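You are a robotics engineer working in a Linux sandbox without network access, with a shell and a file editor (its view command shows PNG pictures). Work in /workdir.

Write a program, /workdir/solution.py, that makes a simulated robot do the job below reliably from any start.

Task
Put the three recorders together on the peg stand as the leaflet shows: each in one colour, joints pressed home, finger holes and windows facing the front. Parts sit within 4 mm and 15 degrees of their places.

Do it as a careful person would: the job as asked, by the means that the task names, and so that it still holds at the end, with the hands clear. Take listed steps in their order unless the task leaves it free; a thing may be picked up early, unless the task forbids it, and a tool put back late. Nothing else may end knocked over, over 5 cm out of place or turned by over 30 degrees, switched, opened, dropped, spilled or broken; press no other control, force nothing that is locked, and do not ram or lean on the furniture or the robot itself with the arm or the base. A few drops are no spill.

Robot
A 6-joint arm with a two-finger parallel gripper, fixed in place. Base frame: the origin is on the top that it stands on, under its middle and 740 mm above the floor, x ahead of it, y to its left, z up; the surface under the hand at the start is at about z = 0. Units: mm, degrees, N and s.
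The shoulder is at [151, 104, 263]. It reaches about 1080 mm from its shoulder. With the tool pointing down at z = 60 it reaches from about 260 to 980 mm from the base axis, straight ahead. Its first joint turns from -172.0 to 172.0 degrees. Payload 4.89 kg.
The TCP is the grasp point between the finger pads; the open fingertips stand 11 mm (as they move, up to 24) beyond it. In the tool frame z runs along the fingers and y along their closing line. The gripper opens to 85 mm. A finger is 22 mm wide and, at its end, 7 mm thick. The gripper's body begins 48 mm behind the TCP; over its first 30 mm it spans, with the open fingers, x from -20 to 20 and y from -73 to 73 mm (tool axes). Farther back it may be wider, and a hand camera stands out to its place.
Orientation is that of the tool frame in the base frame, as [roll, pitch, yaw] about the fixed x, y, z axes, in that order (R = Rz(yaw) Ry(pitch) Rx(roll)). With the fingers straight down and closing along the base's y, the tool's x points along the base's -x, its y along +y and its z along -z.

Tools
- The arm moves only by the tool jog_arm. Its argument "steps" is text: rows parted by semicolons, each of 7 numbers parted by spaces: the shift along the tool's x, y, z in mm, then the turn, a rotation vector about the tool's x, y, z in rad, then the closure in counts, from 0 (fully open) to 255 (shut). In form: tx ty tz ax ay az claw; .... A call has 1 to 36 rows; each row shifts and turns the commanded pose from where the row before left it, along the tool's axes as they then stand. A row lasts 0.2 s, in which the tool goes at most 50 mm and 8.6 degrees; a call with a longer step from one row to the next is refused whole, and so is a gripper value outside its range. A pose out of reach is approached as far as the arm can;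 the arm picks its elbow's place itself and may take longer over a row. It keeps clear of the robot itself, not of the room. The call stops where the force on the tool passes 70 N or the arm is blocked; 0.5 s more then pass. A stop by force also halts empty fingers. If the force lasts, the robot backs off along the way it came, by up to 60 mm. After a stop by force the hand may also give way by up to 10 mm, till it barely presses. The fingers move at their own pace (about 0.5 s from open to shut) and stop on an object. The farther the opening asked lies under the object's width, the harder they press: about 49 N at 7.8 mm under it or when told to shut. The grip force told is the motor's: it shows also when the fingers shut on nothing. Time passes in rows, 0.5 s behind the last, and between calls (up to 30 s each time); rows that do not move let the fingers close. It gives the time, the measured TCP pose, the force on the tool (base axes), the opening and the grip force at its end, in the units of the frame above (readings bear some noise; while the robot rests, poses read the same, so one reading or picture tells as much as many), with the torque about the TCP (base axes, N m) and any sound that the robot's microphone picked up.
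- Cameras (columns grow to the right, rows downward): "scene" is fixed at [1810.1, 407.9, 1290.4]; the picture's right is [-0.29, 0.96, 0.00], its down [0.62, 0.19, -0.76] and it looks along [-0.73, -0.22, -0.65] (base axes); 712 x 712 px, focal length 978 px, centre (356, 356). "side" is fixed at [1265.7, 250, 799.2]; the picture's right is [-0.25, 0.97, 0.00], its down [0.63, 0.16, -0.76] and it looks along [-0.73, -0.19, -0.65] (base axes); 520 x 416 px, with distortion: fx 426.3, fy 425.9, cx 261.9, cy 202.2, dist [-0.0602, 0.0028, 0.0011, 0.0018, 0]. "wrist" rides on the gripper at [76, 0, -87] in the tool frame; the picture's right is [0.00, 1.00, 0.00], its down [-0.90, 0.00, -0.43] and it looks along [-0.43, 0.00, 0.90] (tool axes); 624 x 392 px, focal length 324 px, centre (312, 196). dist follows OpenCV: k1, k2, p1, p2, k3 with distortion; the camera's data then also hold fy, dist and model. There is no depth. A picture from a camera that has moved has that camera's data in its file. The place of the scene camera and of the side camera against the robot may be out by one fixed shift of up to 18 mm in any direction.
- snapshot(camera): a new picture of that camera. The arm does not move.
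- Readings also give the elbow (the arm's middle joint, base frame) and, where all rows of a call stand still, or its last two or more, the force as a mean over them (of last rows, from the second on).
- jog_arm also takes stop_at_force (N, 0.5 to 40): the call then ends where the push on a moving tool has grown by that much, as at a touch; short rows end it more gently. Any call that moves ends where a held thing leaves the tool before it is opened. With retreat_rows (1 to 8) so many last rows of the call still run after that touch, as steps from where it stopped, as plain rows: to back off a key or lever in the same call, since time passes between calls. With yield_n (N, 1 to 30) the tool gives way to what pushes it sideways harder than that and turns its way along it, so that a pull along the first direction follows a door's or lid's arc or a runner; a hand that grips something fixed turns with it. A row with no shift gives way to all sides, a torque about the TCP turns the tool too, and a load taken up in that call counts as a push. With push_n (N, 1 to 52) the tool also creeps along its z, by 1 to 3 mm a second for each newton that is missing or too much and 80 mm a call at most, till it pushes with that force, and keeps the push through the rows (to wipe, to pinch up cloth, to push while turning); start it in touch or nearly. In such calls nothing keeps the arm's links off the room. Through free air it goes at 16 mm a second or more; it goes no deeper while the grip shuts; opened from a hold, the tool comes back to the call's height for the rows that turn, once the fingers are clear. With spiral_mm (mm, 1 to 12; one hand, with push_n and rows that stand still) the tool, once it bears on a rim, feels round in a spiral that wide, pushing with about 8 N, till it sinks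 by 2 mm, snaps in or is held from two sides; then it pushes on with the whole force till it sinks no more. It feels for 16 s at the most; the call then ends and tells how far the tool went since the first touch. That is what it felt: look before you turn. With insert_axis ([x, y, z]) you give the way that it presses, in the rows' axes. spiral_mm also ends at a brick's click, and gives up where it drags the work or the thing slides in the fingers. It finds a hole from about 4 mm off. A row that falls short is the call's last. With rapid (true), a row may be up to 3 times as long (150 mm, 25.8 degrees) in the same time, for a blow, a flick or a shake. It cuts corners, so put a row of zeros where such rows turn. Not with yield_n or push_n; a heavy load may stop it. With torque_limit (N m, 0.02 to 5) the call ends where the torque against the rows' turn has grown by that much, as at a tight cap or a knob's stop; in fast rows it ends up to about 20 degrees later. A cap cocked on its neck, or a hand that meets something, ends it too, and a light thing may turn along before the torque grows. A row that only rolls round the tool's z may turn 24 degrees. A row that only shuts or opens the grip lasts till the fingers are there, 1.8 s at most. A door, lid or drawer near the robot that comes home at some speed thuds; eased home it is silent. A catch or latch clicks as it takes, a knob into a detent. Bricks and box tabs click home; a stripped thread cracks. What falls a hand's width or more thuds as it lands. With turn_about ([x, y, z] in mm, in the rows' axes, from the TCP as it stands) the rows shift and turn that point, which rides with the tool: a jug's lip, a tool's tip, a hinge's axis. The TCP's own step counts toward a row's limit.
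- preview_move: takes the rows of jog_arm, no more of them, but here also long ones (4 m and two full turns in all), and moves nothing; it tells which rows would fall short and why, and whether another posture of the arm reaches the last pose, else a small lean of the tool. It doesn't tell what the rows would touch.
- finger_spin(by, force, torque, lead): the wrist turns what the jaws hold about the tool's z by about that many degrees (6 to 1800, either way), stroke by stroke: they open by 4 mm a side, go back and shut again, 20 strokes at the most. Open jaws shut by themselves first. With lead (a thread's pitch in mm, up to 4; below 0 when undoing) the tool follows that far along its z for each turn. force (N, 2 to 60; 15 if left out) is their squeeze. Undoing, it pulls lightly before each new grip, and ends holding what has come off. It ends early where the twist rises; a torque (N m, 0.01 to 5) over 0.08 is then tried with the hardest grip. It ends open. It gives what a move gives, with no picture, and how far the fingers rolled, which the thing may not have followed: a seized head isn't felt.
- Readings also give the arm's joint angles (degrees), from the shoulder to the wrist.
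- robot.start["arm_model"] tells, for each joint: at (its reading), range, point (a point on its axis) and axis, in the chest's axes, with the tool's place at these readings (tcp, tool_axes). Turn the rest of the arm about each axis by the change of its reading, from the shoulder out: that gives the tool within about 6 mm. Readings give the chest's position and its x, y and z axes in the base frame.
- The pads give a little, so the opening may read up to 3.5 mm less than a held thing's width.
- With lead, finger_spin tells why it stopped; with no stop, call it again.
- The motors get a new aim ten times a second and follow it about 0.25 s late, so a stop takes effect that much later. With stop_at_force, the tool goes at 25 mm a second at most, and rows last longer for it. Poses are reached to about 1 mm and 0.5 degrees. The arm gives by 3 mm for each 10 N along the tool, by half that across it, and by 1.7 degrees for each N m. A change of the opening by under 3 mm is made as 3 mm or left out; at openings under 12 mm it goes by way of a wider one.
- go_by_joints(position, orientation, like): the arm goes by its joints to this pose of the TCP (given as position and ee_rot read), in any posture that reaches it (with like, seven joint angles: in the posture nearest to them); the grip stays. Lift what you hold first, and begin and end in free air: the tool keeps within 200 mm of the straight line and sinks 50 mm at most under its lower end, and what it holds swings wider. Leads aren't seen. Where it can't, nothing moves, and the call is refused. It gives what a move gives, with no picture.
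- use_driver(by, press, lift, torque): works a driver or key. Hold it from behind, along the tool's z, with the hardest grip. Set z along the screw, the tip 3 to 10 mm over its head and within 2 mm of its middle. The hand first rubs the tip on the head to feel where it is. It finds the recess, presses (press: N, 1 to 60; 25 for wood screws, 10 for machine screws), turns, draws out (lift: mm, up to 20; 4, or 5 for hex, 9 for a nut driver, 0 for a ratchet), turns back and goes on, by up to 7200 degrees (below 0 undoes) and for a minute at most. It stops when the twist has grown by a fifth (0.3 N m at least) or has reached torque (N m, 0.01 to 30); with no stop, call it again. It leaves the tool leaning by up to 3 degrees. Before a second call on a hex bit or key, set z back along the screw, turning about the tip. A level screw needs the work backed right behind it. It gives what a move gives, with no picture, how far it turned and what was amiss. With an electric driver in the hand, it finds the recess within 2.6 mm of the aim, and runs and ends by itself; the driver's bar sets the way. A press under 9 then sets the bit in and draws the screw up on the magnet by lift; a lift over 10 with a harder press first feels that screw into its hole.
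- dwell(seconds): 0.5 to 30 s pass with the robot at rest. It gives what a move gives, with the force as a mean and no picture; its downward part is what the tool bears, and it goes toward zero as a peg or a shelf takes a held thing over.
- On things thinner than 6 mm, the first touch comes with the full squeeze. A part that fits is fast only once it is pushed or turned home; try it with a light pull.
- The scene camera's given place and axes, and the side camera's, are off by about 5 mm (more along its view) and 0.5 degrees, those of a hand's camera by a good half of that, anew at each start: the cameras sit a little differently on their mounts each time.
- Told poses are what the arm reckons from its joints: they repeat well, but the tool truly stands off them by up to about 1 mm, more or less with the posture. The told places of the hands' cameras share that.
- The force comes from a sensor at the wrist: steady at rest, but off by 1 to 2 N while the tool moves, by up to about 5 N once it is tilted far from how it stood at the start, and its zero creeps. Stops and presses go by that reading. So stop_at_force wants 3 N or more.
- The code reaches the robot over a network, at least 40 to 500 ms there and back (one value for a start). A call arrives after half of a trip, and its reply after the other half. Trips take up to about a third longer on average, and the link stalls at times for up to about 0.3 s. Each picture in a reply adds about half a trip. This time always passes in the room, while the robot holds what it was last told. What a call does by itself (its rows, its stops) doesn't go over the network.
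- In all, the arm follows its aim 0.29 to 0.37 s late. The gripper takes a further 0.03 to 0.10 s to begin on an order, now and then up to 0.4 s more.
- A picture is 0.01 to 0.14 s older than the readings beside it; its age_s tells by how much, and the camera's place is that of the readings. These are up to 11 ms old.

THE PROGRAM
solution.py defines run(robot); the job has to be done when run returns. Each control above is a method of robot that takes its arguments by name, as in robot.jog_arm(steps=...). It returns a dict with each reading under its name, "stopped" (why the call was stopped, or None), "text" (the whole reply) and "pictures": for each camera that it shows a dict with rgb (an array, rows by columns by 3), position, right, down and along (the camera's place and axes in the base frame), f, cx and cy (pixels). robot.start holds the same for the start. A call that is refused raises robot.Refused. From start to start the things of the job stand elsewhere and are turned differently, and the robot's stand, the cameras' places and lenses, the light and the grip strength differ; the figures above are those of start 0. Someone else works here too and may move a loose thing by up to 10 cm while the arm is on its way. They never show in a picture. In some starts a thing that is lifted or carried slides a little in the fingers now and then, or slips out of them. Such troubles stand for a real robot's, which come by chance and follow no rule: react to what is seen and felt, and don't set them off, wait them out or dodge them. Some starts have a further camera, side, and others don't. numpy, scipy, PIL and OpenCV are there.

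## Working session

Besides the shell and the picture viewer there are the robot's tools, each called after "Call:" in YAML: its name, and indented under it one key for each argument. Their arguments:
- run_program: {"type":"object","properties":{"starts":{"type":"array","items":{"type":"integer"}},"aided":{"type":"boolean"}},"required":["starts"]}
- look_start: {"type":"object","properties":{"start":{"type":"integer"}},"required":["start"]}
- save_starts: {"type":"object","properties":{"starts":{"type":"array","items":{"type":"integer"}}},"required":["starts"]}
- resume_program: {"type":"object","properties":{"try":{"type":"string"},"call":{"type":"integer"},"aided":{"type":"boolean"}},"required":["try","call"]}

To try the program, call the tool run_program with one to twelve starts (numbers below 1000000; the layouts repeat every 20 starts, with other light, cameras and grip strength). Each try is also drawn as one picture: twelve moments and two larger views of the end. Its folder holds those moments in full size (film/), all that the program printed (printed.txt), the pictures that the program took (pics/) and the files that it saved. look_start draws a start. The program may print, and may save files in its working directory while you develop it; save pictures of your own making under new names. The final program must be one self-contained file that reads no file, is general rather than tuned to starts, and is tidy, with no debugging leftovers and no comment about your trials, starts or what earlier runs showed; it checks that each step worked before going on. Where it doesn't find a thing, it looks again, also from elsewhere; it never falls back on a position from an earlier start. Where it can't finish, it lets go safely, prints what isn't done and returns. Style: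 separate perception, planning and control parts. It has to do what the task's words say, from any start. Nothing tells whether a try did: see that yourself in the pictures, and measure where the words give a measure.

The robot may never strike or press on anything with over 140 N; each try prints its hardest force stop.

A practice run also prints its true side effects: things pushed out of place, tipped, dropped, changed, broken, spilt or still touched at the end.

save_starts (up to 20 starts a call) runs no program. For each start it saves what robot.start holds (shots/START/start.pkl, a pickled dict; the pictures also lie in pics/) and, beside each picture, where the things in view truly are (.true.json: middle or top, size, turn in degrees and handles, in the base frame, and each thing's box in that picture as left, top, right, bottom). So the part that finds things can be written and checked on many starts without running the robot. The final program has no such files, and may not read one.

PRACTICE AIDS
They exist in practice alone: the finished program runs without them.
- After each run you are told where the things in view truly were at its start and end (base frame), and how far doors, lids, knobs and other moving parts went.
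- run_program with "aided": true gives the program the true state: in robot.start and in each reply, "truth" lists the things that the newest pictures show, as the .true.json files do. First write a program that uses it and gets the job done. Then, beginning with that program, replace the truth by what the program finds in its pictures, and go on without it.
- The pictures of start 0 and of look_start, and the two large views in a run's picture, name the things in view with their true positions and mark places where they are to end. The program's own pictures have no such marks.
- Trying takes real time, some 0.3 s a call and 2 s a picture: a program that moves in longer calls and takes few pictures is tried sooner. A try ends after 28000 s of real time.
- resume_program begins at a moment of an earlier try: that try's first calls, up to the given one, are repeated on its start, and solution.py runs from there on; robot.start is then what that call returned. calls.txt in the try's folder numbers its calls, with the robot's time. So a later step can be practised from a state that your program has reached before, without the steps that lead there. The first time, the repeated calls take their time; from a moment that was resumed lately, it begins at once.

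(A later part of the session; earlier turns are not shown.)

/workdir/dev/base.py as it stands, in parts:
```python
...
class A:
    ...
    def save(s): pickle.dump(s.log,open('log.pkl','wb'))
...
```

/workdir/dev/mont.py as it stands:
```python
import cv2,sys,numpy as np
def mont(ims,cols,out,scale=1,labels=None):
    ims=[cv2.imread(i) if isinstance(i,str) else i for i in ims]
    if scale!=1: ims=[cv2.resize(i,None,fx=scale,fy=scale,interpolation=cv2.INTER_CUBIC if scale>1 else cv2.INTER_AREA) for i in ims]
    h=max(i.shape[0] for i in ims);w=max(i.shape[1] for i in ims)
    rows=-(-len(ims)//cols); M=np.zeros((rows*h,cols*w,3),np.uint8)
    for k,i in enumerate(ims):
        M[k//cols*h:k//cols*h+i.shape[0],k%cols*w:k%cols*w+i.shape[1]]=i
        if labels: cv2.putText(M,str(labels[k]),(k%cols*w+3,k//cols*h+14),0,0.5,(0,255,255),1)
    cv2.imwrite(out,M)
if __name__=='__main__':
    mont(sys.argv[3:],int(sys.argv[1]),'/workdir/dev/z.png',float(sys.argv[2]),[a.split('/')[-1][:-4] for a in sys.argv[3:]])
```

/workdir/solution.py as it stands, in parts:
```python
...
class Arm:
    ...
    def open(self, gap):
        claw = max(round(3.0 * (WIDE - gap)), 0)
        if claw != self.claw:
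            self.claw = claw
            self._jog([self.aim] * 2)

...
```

View /workdir/dev/o.png

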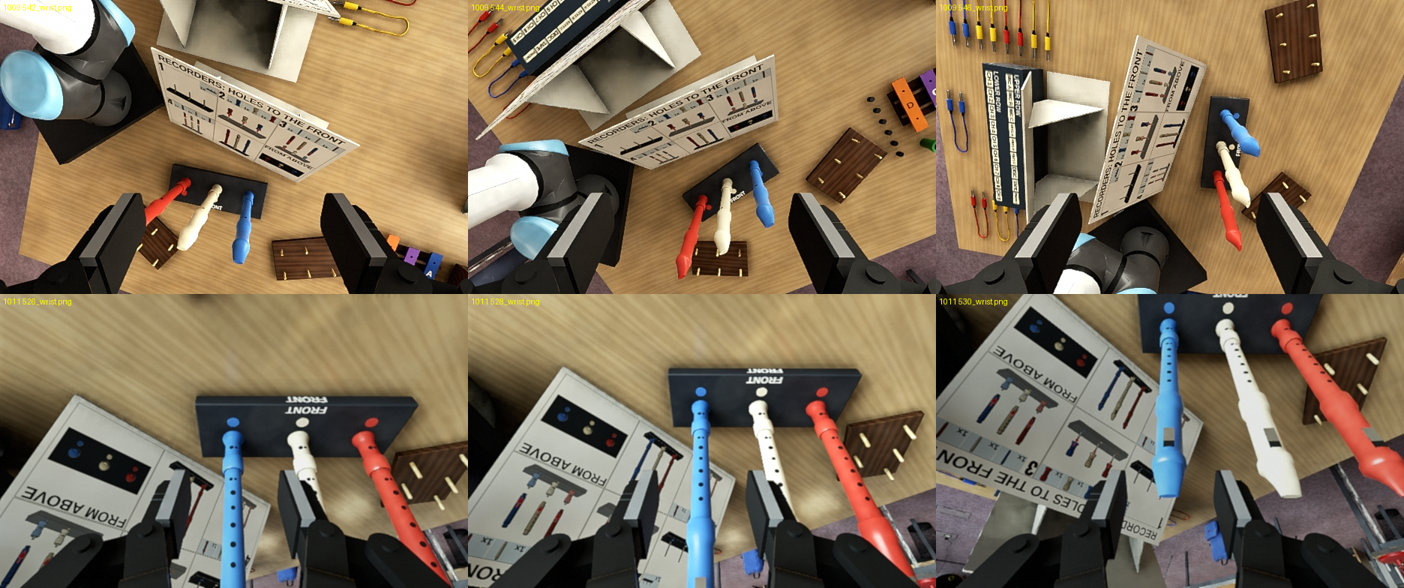

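Call:
run_program:
  starts: [1012,1013,1014,1015,1016,1017,1018,1019,73522,250148,611193,948307]

```text
start 1012: the program ran to its end; ended at 1934 s after 806 calls; force stops 0; side effects: none; picture: runs/033_start1012/film.png
truly, at the start (base frame, mm): recorder peg stand middle [629.0, 94.0, 49.0], turned 3.0 degrees; recorder foot joint middle [727.0, 279.0, 43.0], turned -19.0 degrees; recorder foot joint middle [371.0, -135.0, 43.0], turned 127.0 degrees; recorder foot joint middle [399.0, -70.0, 43.0], turned 32.0 degrees; recorder middle joint middle [411.0, -228.0, 96.0], turned 97.0 degrees; recorder head joint middle [551.0, -155.0, 16.0], turned 139.0 degrees; recorder middle joint middle [878.0, 328.0, 96.0], turned 91.0 degrees; recorder head joint middle [780.0, 227.0, 76.0], turned 71.0 degrees; recorder middle joint middle [439.0, -164.0, 96.0], turned 12.0 degrees; recorder head joint middle [776.0, 329.0, 76.0], turned 6.0 degrees; leaflet middle [512.0, 365.0, 133.0], turned 40.0 degrees; patch chart middle [194.0, 386.0, 170.0], turned -135.0 degrees; drying board middle [803.0, 303.0, 21.0], turned 46.0 degrees
truly, at the end (base frame, mm): recorder peg stand middle [629.0, 94.0, 49.0], turned 3.0 degrees; recorder foot joint middle [533.0, 97.0, 54.0], turned 1.0 degrees; recorder foot joint middle [629.0, 102.0, 54.0], turned 0.0 degrees; recorder foot joint middle [724.0, 107.0, 54.0], turned -1.0 degrees; recorder middle joint middle [533.0, 97.0, 154.0], turned -1.0 degrees; recorder head joint middle [534.0, 98.0, 284.0], turned 0.0 degrees; recorder middle joint middle [629.0, 102.0, 154.0], turned 1.0 degrees; recorder head joint middle [629.0, 102.0, 284.0], turned 0.0 degrees; recorder middle joint middle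 [724.0, 107.0, 154.0], turned 0.0 degrees; recorder head joint middle [568.0, 269.0, 15.0], turned -50.0 degrees
ivory middle joint: the arm was stopped (stopped in row 6: the held thing left the tool; the commanded pose is now the measured one)
blue head joint: the arm was stopped (stopped in row 7: the held thing left the tool; the commanded pose is now the measured one)
blue head joint: it does not get upright
blue head joint: it does not get upright
Not done: the blue head joint is not on the stand.

start 1013: the program ran to its end; ended at 1407 s after 605 calls; force stops 0; side effects: none; picture: runs/033_start1013/film.png
truly, at the start (base frame, mm): recorder peg stand middle [673.0, 72.0, 49.0], turned 146.0 degrees; recorder foot joint middle [768.0, 195.0, 43.0], turned -25.0 degrees; recorder foot joint middle [371.0, -44.0, 43.0], turned 93.0 degrees; recorder foot joint middle [429.0, -5.0, 43.0], turned -2.0 degrees; recorder middle joint middle [353.0, -144.0, 96.0], turned 63.0 degrees; recorder head joint middle [470.0, -67.0, 76.0], turned 83.0 degrees; recorder middle joint middle [923.0, 228.0, 96.0], turned 85.0 degrees; recorder head joint middle [816.0, 138.0, 76.0], turned 65.0 degrees; recorder middle joint middle [411.0, -106.0, 96.0], turned -22.0 degrees; recorder head joint middle [822.0, 240.0, 76.0], turned 0.0 degrees; leaflet middle [358.0, 211.0, 133.0], turned 44.0 degrees; patch chart middle [194.0, 386.0, 170.0], turned -135.0 degrees
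truly, at the end (base frame, mm): recorder peg stand middle [673.0, 72.0, 49.0], turned 146.0 degrees; recorder foot joint middle [748.0, 12.0, 54.0], turned 144.0 degrees; recorder foot joint middle [669.0, 65.0, 54.0], turned 147.0 degrees; recorder foot joint middle [590.0, 118.0, 54.0], turned 150.0 degrees; recorder middle joint middle [748.0, 12.0, 154.0], turned 146.0 degrees; recorder head joint middle [748.0, 12.0, 284.0], turned 146.0 degrees; recorder middle joint middle [669.0, 65.0, 154.0], turned 146.0 degrees; recorder head joint middle [669.0, 65.0, 284.0], turned 146.0 degrees; recorder middle joint middle [590.0, 118.0, 154.0], turned 146.0 degrees; recorder head joint middle [590.0, 118.0, 284.0], turned 150.0 degrees
ivory middle joint: the arm was stopped (stopped in row 15: the held thing left the tool; the commanded pose is now the measured one)
ivory middle joint: the arm was stopped (stopped in row 4: the held thing left the tool; the commanded pose is now the measured one)
blue middle joint: it is no longer where it was

start 1014: the program ran to its end; ended at 1138 s after 434 calls; force stops 0; side effects: none; picture: runs/033_start1014/film.png
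truly, at the start (base frame, mm): recorder peg stand middle [547.0, 107.0, 49.0], turned 170.0 degrees; recorder foot joint middle [672.0, 280.0, 43.0], turned -77.0 degrees; recorder foot joint middle [364.0, -97.0, 43.0], turned 80.0 degrees; recorder foot joint middle [430.0, -73.0, 43.0], turned -15.0 degrees; recorder middle joint middle [323.0, -190.0, 96.0], turned 50.0 degrees; recorder head joint middle [455.0, -142.0, 76.0], turned 70.0 degrees; recorder middle joint middle [811.0, 309.0, 96.0], turned 81.0 degrees; recorder head joint middle [699.0, 226.0, 76.0], turned 61.0 degrees; recorder middle joint middle [389.0, -166.0, 96.0], turned -35.0 degrees; recorder head joint middle [726.0, 320.0, 27.0], turned 154.0 degrees; drying board middle [376.0, -131.0, 21.0], turned 20.0 degrees
truly, at the end (base frame, mm): recorder peg stand middle [547.0, 107.0, 49.0], turned 170.0 degrees; recorder foot joint middle [639.0, 83.0, 54.0], turned 169.0 degrees; recorder foot joint middle [546.0, 100.0, 54.0], turned 171.0 degrees; recorder foot joint middle [452.0, 116.0, 54.0], turned 171.0 degrees; recorder middle joint middle [639.0, 83.0, 154.0], turned 169.0 degrees; recorder head joint middle [639.0, 83.0, 284.0], turned 171.0 degrees; recorder middle joint middle [546.0, 100.0, 154.0], turned 172.0 degrees; recorder head joint middle [546.0, 100.0, 284.0], turned 170.0 degrees; recorder middle joint middle [452.0, 116.0, 154.0], turned 171.0 degrees; recorder head joint middle [452.0, 116.0, 284.0], turned 173.0 degrees; leaflet middle [375.0, 371.0, 133.0], turned 52.0 degrees

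start 1015: the program ran to its end; ended at 836 s after 384 calls; force stops 0; side effects: none; picture: runs/033_start1015/film.png
truly, at the start (base frame, mm): recorder peg stand middle [484.0, -403.0, 49.0], turned -174.0 degrees; recorder foot joint middle [530.0, -220.0, 43.0], turned 29.0 degrees; recorder foot joint middle [375.0, -660.0, 43.0], turned 5.0 degrees; recorder foot joint middle [376.0, -571.0, 43.0], turned 48.0 degrees; recorder middle joint middle [433.0, -719.0, 96.0], turned 113.0 degrees; recorder head joint middle [450.0, -580.0, 76.0], turned 133.0 degrees; recorder middle joint middle [595.0, -75.0, 96.0], turned 139.0 degrees; recorder head joint middle [604.0, -215.0, 76.0], turned 119.0 degrees; recorder middle joint middle [442.0, -649.0, 96.0], turned 28.0 degrees; recorder head joint middle [526.0, -150.0, 76.0], turned 54.0 degrees; drying board middle [563.0, -147.0, 21.0], turned 94.0 degrees; pin cap middle [465.0, 90.0, 7.0], turned 90.0 degrees; pin cap middle [500.0, 90.0, 7.0], turned 90.0 degrees; pin cap middle [430.0, 90.0, 7.0], turned 90.0 degrees; pin cap middle [535.0, 90.0, 7.0], turned 90.0 degrees; pin cap middle [395.0, 90.0, 7.0], turned 90.0 degrees
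truly, at the end (base frame, mm): recorder peg stand middle [484.0, -403.0, 49.0], turned -174.0 degrees; recorder foot joint middle [580.0, -400.0, 54.0], turned -172.0 degrees; recorder foot joint middle [485.0, -411.0, 54.0], turned -177.0 degrees; recorder foot joint middle [391.0, -422.0, 54.0], turned -170.0 degrees; recorder middle joint middle [580.0, -400.0, 154.0], turned -174.0 degrees; recorder head joint middle [580.0, -400.0, 284.0], turned -175.0 degrees; recorder middle joint middle [485.0, -411.0, 154.0], turned -174.0 degrees; recorder head joint middle [485.0, -411.0, 284.0], turned -175.0 degrees; recorder middle joint middle [391.0, -422.0, 154.0], turned -180.0 degrees; recorder head joint middle [391.0, -422.0, 284.0], turned -174.0 degrees

start 1016: the program ran to its end; ended at 885 s after 402 calls; force stops 0; side effects: none; picture: runs/033_start1016/film.png
truly, at the start (base frame, mm): recorder peg stand middle [358.0, -353.0, 49.0], turned 80.0 degrees; recorder foot joint middle [563.0, -225.0, 43.0], turned 22.0 degrees; recorder foot joint middle [352.0, -690.0, 43.0], turned 69.0 degrees; recorder foot joint middle [405.0, -622.0, 43.0], turned 28.0 degrees; recorder middle joint middle [407.0, -780.0, 96.0], turned 93.0 degrees; recorder head joint middle [471.0, -655.0, 76.0], turned 113.0 degrees; recorder middle joint middle [643.0, -89.0, 96.0], turned 132.0 degrees; recorder head joint middle [637.0, -228.0, 76.0], turned 112.0 degrees; recorder middle joint middle [439.0, -718.0, 96.0], turned 8.0 degrees; recorder head joint middle [566.0, -155.0, 76.0], turned 47.0 degrees; leaflet middle [151.0, -460.0, 133.0], turned 87.0 degrees; patch chart middle [-86.0, -440.0, 170.0], turned -90.0 degrees
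truly, at the end (base frame, mm): recorder peg stand middle [358.0, -353.0, 49.0], turned 80.0 degrees; recorder foot joint middle [334.0, -445.0, 54.0], turned 89.0 degrees; recorder foot joint middle [350.0, -352.0, 54.0], turned 76.0 degrees; recorder foot joint middle [367.0, -258.0, 54.0], turned 85.0 degrees; recorder middle joint middle [334.0, -445.0, 154.0], turned 80.0 degrees; recorder head joint middle [334.0, -445.0, 284.0], turned 76.0 degrees; recorder middle joint middle [350.0, -352.0, 154.0], turned 77.0 degrees; recorder head joint middle [350.0, -352.0, 284.0], turned 78.0 degrees; recorder middle joint middle [367.0, -258.0, 154.0], turned 80.0 degrees; recorder head joint middle [367.0, -258.0, 284.0], turned 79.0 degrees

start 1017: the program ran to its end; ended at 1018 s after 407 calls; force stops 0; side effects: none; picture: runs/033_start1017/film.png
truly, at the start (base frame, mm): recorder peg stand middle [533.0, 170.0, 49.0], turned 32.0 degrees; recorder foot joint middle [791.0, 106.0, 43.0], turned -10.0 degrees; recorder foot joint middle [361.0, -141.0, 43.0], turned -143.0 degrees; recorder foot joint middle [389.0, -79.0, 43.0], turned 47.0 degrees; recorder middle joint middle [442.0, -229.0, 96.0], turned 112.0 degrees; recorder head joint middle [462.0, -90.0, 76.0], turned 132.0 degrees; recorder middle joint middle [932.0, 178.0, 96.0], turned 100.0 degrees; recorder head joint middle [852.0, 63.0, 76.0], turned 80.0 degrees; recorder middle joint middle [452.0, -159.0, 96.0], turned 27.0 degrees; recorder head joint middle [831.0, 163.0, 76.0], turned 15.0 degrees; leaflet middle [399.0, 339.0, 133.0], turned 48.0 degrees; patch chart middle [158.0, 422.0, 170.0], turned -135.0 degrees; yellow patch plug middle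 [264.0, 709.0, 7.0], turned 126.0 degrees
truly, at the end (base frame, mm): recorder peg stand middle [533.0, 170.0, 49.0], turned 32.0 degrees; recorder foot joint middle [448.0, 127.0, 54.0], turned 32.0 degrees; recorder foot joint middle [529.0, 176.0, 54.0], turned 29.0 degrees; recorder foot joint middle [610.0, 227.0, 54.0], turned 35.0 degrees; recorder middle joint middle [448.0, 127.0, 154.0], turned 32.0 degrees; recorder head joint middle [448.0, 127.0, 284.0], turned 30.0 degrees; recorder middle joint middle [529.0, 176.0, 154.0], turned 30.0 degrees; recorder head joint middle [529.0, 176.0, 284.0], turned 29.0 degrees; recorder middle joint middle [610.0, 227.0, 154.0], turned 30.0 degrees; recorder head joint middle [610.0, 227.0, 284.0], turned 31.0 degrees

start 1018: the program ran to its end; ended at 850 s after 394 calls; force stops 0; side effects: none; picture: runs/033_start1018/film.png
truly, at the start (base frame, mm): recorder peg stand middle [440.0, 227.0, 49.0], turned 52.0 degrees; recorder foot joint middle [675.0, 362.0, 43.0], turned -32.0 degrees; recorder foot joint middle [472.0, -30.0, 43.0], turned 116.0 degrees; recorder foot joint middle [512.0, 28.0, 43.0], turned 21.0 degrees; recorder middle joint middle [495.0, -129.0, 96.0], turned 86.0 degrees; recorder head joint middle [573.0, -13.0, 76.0], turned 106.0 degrees; recorder middle joint middle [833.0, 376.0, 96.0], turned 78.0 degrees; recorder head joint middle [715.0, 300.0, 76.0], turned 58.0 degrees; recorder middle joint middle [534.0, -71.0, 96.0], turned 1.0 degrees; recorder head joint middle [734.0, 400.0, 76.0], turned -7.0 degrees; leaflet middle [372.0, 458.0, 133.0], turned 47.0 degrees; drying board middle [503.0, -51.0, 21.0], turned 56.0 degrees
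truly, at the end (base frame, mm): recorder peg stand middle [440.0, 227.0, 49.0], turned 52.0 degrees; recorder foot joint middle [376.0, 157.0, 54.0], turned 52.0 degrees; recorder foot joint middle [434.0, 232.0, 54.0], turned 52.0 degrees; recorder foot joint middle [492.0, 307.0, 54.0], turned 54.0 degrees; recorder middle joint middle [376.0, 157.0, 154.0], turned 53.0 degrees; recorder head joint middle [376.0, 157.0, 284.0], turned 52.0 degrees; recorder middle joint middle [434.0, 232.0, 154.0], turned 52.0 degrees; recorder head joint middle [434.0, 232.0, 284.0], turned 59.0 degrees; recorder middle joint middle [492.0, 307.0, 154.0], turned 55.0 degrees; recorder head joint middle [492.0, 307.0, 284.0], turned 53.0 degrees

start 1019: the program ran to its end; ended at 1076 s after 483 calls; force stops 0; side effects: none; picture: runs/033_start1019/film.png
truly, at the start (base frame, mm): recorder peg stand middle [612.0, 26.0, 49.0], turned 134.0 degrees; recorder foot joint middle [720.0, 218.0, 43.0], turned -20.0 degrees; recorder foot joint middle [562.0, -192.0, 43.0], turned 110.0 degrees; recorder foot joint middle [607.0, -138.0, 43.0], turned 15.0 degrees; recorder middle joint middle [574.0, -293.0, 96.0], turned 80.0 degrees; recorder head joint middle [664.0, -186.0, 76.0], turned 100.0 degrees; recorder middle joint middle [871.0, 266.0, 96.0], turned 90.0 degrees; recorder head joint middle [781.0, 141.0, 25.0], turned -102.0 degrees; recorder middle joint middle [619.0, -239.0, 96.0], turned -5.0 degrees; recorder head joint middle [770.0, 268.0, 76.0], turned 5.0 degrees; leaflet middle [422.0, 229.0, 133.0], turned 45.0 degrees; patch chart middle [231.0, 361.0, 170.0], turned -135.0 degrees
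truly, at the end (base frame, mm): recorder peg stand middle [612.0, 26.0, 49.0], turned 134.0 degrees; recorder foot joint middle [673.0, -47.0, 54.0], turned 133.0 degrees; recorder foot joint middle [607.0, 21.0, 54.0], turned 133.0 degrees; recorder foot joint middle [541.0, 89.0, 54.0], turned 135.0 degrees; recorder middle joint middle [673.0, -47.0, 154.0], turned 132.0 degrees; recorder head joint middle [673.0, -47.0, 284.0], turned 133.0 degrees; recorder middle joint middle [607.0, 21.0, 154.0], turned 133.0 degrees; recorder head joint middle [607.0, 21.0, 284.0], turned 134.0 degrees; recorder middle joint middle [541.0, 89.0, 154.0], turned 133.0 degrees; recorder head joint middle [541.0, 89.0, 284.0], turned 133.0 degrees

start 73522: the program ran to its end; ended at 1181 s after 522 calls; force stops 0; side effects: none; picture: runs/033_start73522/film.png
truly, at the start (base frame, mm): recorder peg stand middle [353.0, -352.0, 49.0], turned -85.0 degrees; recorder foot joint middle [521.0, -152.0, 43.0], turned -7.0 degrees; recorder foot joint middle [337.0, -709.0, 43.0], turned 150.0 degrees; recorder foot joint middle [337.0, -639.0, 43.0], turned 55.0 degrees; recorder middle joint middle [411.0, -780.0, 96.0], turned 120.0 degrees; recorder head joint middle [411.0, -640.0, 76.0], turned 140.0 degrees; recorder middle joint middle [658.0, -73.0, 96.0], turned 103.0 degrees; recorder head joint middle [552.0, -168.0, 26.0], turned 167.0 degrees; recorder middle joint middle [411.0, -710.0, 96.0], turned 35.0 degrees; recorder head joint middle [456.0, 9.0, 16.0], turned 128.0 degrees; leaflet middle [136.0, -365.0, 133.0], turned 89.0 degrees
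truly, at the end (base frame, mm): recorder peg stand middle [353.0, -352.0, 49.0], turned -85.0 degrees; recorder foot joint middle [352.0, -257.0, 54.0], turned -86.0 degrees; recorder foot joint middle [361.0, -352.0, 54.0], turned -86.0 degrees; recorder foot joint middle [369.0, -446.0, 54.0], turned -84.0 degrees; recorder middle joint middle [352.0, -257.0, 154.0], turned -85.0 degrees; recorder head joint middle [352.0, -257.0, 284.0], turned -86.0 degrees; recorder middle joint middle [361.0, -352.0, 154.0], turned -79.0 degrees; recorder head joint middle [361.0, -352.0, 284.0], turned -92.0 degrees; recorder middle joint middle [369.0, -446.0, 154.0], turned -86.0 degrees; recorder head joint middle [370.0, -446.0, 284.0], turned -83.0 degrees; leaflet middle [136.0, -365.0, 133.0], turned 89.0 degrees
ivory head joint: the arm was stopped (stopped in row 5: the held thing left the tool; the commanded pose is now the measured one)

start 250148: the program ran to its end; ended at 1185 s after 462 calls; force stops 0; side effects: none; picture: runs/033_start250148/film.png
truly, at the start (base frame, mm): recorder peg stand middle [445.0, 68.0, 49.0], turned 128.0 degrees; recorder foot joint middle [513.0, 323.0, 43.0], turned -23.0 degrees; recorder foot joint middle [370.0, -161.0, 43.0], turned 79.0 degrees; recorder foot joint middle [436.0, -138.0, 43.0], turned -16.0 degrees; recorder middle joint middle [327.0, -253.0, 96.0], turned 49.0 degrees; recorder head joint middle [463.0, -184.0, 26.0], turned -112.0 degrees; recorder middle joint middle [666.0, 362.0, 96.0], turned 87.0 degrees; recorder head joint middle [562.0, 268.0, 76.0], turned 67.0 degrees; recorder middle joint middle [394.0, -231.0, 96.0], turned -36.0 degrees; recorder head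 joint middle [565.0, 370.0, 76.0], turned 2.0 degrees; drying board middle [590.0, 342.0, 21.0], turned 42.0 degrees; pin cap middle [721.0, 396.0, 7.0], turned 45.0 degrees; pin cap middle [697.0, 421.0, 7.0], turned 45.0 degrees; leaflet middle [311.0, 348.0, 133.0], turned 42.0 degrees; pin cap middle [746.0, 371.0, 7.0], turned 45.0 degrees; pin cap middle [672.0, 445.0, 7.0], turned 45.0 degrees
truly, at the end (base frame, mm): recorder peg stand middle [445.0, 68.0, 49.0], turned 128.0 degrees; recorder foot joint middle [498.0, -12.0, 54.0], turned 126.0 degrees; recorder foot joint middle [439.0, 63.0, 54.0], turned 126.0 degrees; recorder foot joint middle [380.0, 138.0, 54.0], turned 132.0 degrees; recorder middle joint middle [498.0, -12.0, 154.0], turned 127.0 degrees; recorder head joint middle [498.0, -11.0, 284.0], turned 126.0 degrees; recorder middle joint middle [439.0, 63.0, 154.0], turned 128.0 degrees; recorder head joint middle [439.0, 63.0, 284.0], turned 128.0 degrees; recorder middle joint middle [380.0, 138.0, 154.0], turned 128.0 degrees; recorder head joint middle [380.0, 138.0, 284.0], turned 127.0 degrees; leaflet middle [311.0, 348.0, 133.0], turned 42.0 degrees
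ivory middle joint: the arm was stopped (stopped in row 14: the held thing left the tool; the commanded pose is now the measured one)

start 611193: the program ran to its end; ended at 1163 s after 480 calls; force stops 0; side effects: none; picture: runs/033_start611193/film.png
truly, at the start (base frame, mm): recorder peg stand middle [673.0, 72.0, 49.0], turned 146.0 degrees; recorder foot joint middle [768.0, 195.0, 43.0], turned -25.0 degrees; recorder foot joint middle [371.0, -44.0, 43.0], turned 93.0 degrees; recorder foot joint middle [429.0, -5.0, 43.0], turned -2.0 degrees; recorder middle joint middle [353.0, -144.0, 96.0], turned 63.0 degrees; recorder head joint middle [470.0, -67.0, 76.0], turned 83.0 degrees; recorder middle joint middle [923.0, 228.0, 96.0], turned 85.0 degrees; recorder head joint middle [816.0, 138.0, 76.0], turned 65.0 degrees; recorder middle joint middle [411.0, -106.0, 96.0], turned -22.0 degrees; recorder head joint middle [822.0, 240.0, 76.0], turned 0.0 degrees; leaflet middle [358.0, 211.0, 133.0], turned 44.0 degrees; patch chart middle [194.0, 386.0, 170.0], turned -135.0 degrees
truly, at the end (base frame, mm): recorder peg stand middle [673.0, 72.0, 49.0], turned 146.0 degrees; recorder foot joint middle [748.0, 12.0, 54.0], turned 144.0 degrees; recorder foot joint middle [669.0, 65.0, 54.0], turned 144.0 degrees; recorder foot joint middle [590.0, 118.0, 54.0], turned 145.0 degrees; recorder middle joint middle [748.0, 12.0, 154.0], turned 144.0 degrees; recorder head joint middle [748.0, 12.0, 284.0], turned 144.0 degrees; recorder middle joint middle [669.0, 65.0, 154.0], turned 144.0 degrees; recorder head joint middle [669.0, 64.0, 284.0], turned 145.0 degrees; recorder middle joint middle [590.0, 118.0, 154.0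], turned 144.0 degrees; recorder head joint middle [590.0, 118.0, 284.0], turned 149.0 degrees

start 948307: the program ran to its end; ended at 1174 s after 479 calls; force stops 0; side effects: none; picture: runs/033_start948307/film.png
truly, at the start (base frame, mm): recorder peg stand middle [617.0, 78.0, 49.0], turned -39.0 degrees; recorder foot joint middle [793.0, 228.0, 43.0], turned -47.0 degrees; recorder foot joint middle [375.0, -142.0, 43.0], turned 116.0 degrees; recorder foot joint middle [414.0, -84.0, 43.0], turned 21.0 degrees; recorder middle joint middle [396.0, -242.0, 96.0], turned 86.0 degrees; recorder head joint middle [475.0, -126.0, 76.0], turned 106.0 degrees; recorder middle joint middle [949.0, 202.0, 96.0], turned 63.0 degrees; recorder head joint middle [795.0, 160.0, 25.0], turned -45.0 degrees; recorder middle joint middle [436.0, -184.0, 96.0], turned 1.0 degrees; recorder head joint middle [859.0, 250.0, 76.0], turned -22.0 degrees; leaflet middle [470.0, 319.0, 133.0], turned 48.0 degrees; patch chart middle [194.0, 386.0, 170.0], turned -135.0 degrees
truly, at the end (base frame, mm): recorder peg stand middle [617.0, 78.0, 49.0], turned -39.0 degrees; recorder foot joint middle [549.0, 144.0, 54.0], turned -37.0 degrees; recorder foot joint middle [623.0, 84.0, 54.0], turned -40.0 degrees; recorder foot joint middle [697.0, 25.0, 54.0], turned -36.0 degrees; recorder middle joint middle [549.0, 144.0, 154.0], turned -41.0 degrees; recorder head joint middle [549.0, 144.0, 284.0], turned -39.0 degrees; recorder middle joint middle [623.0, 84.0, 154.0], turned -40.0 degrees; recorder head joint middle [623.0, 84.0, 284.0], turned -39.0 degrees; recorder middle joint middle [697.0, 25.0, 154.0], turned -39.0 degrees; recorder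 head joint middle [697.0, 25.0, 284.0], turned -38.0 degrees
```

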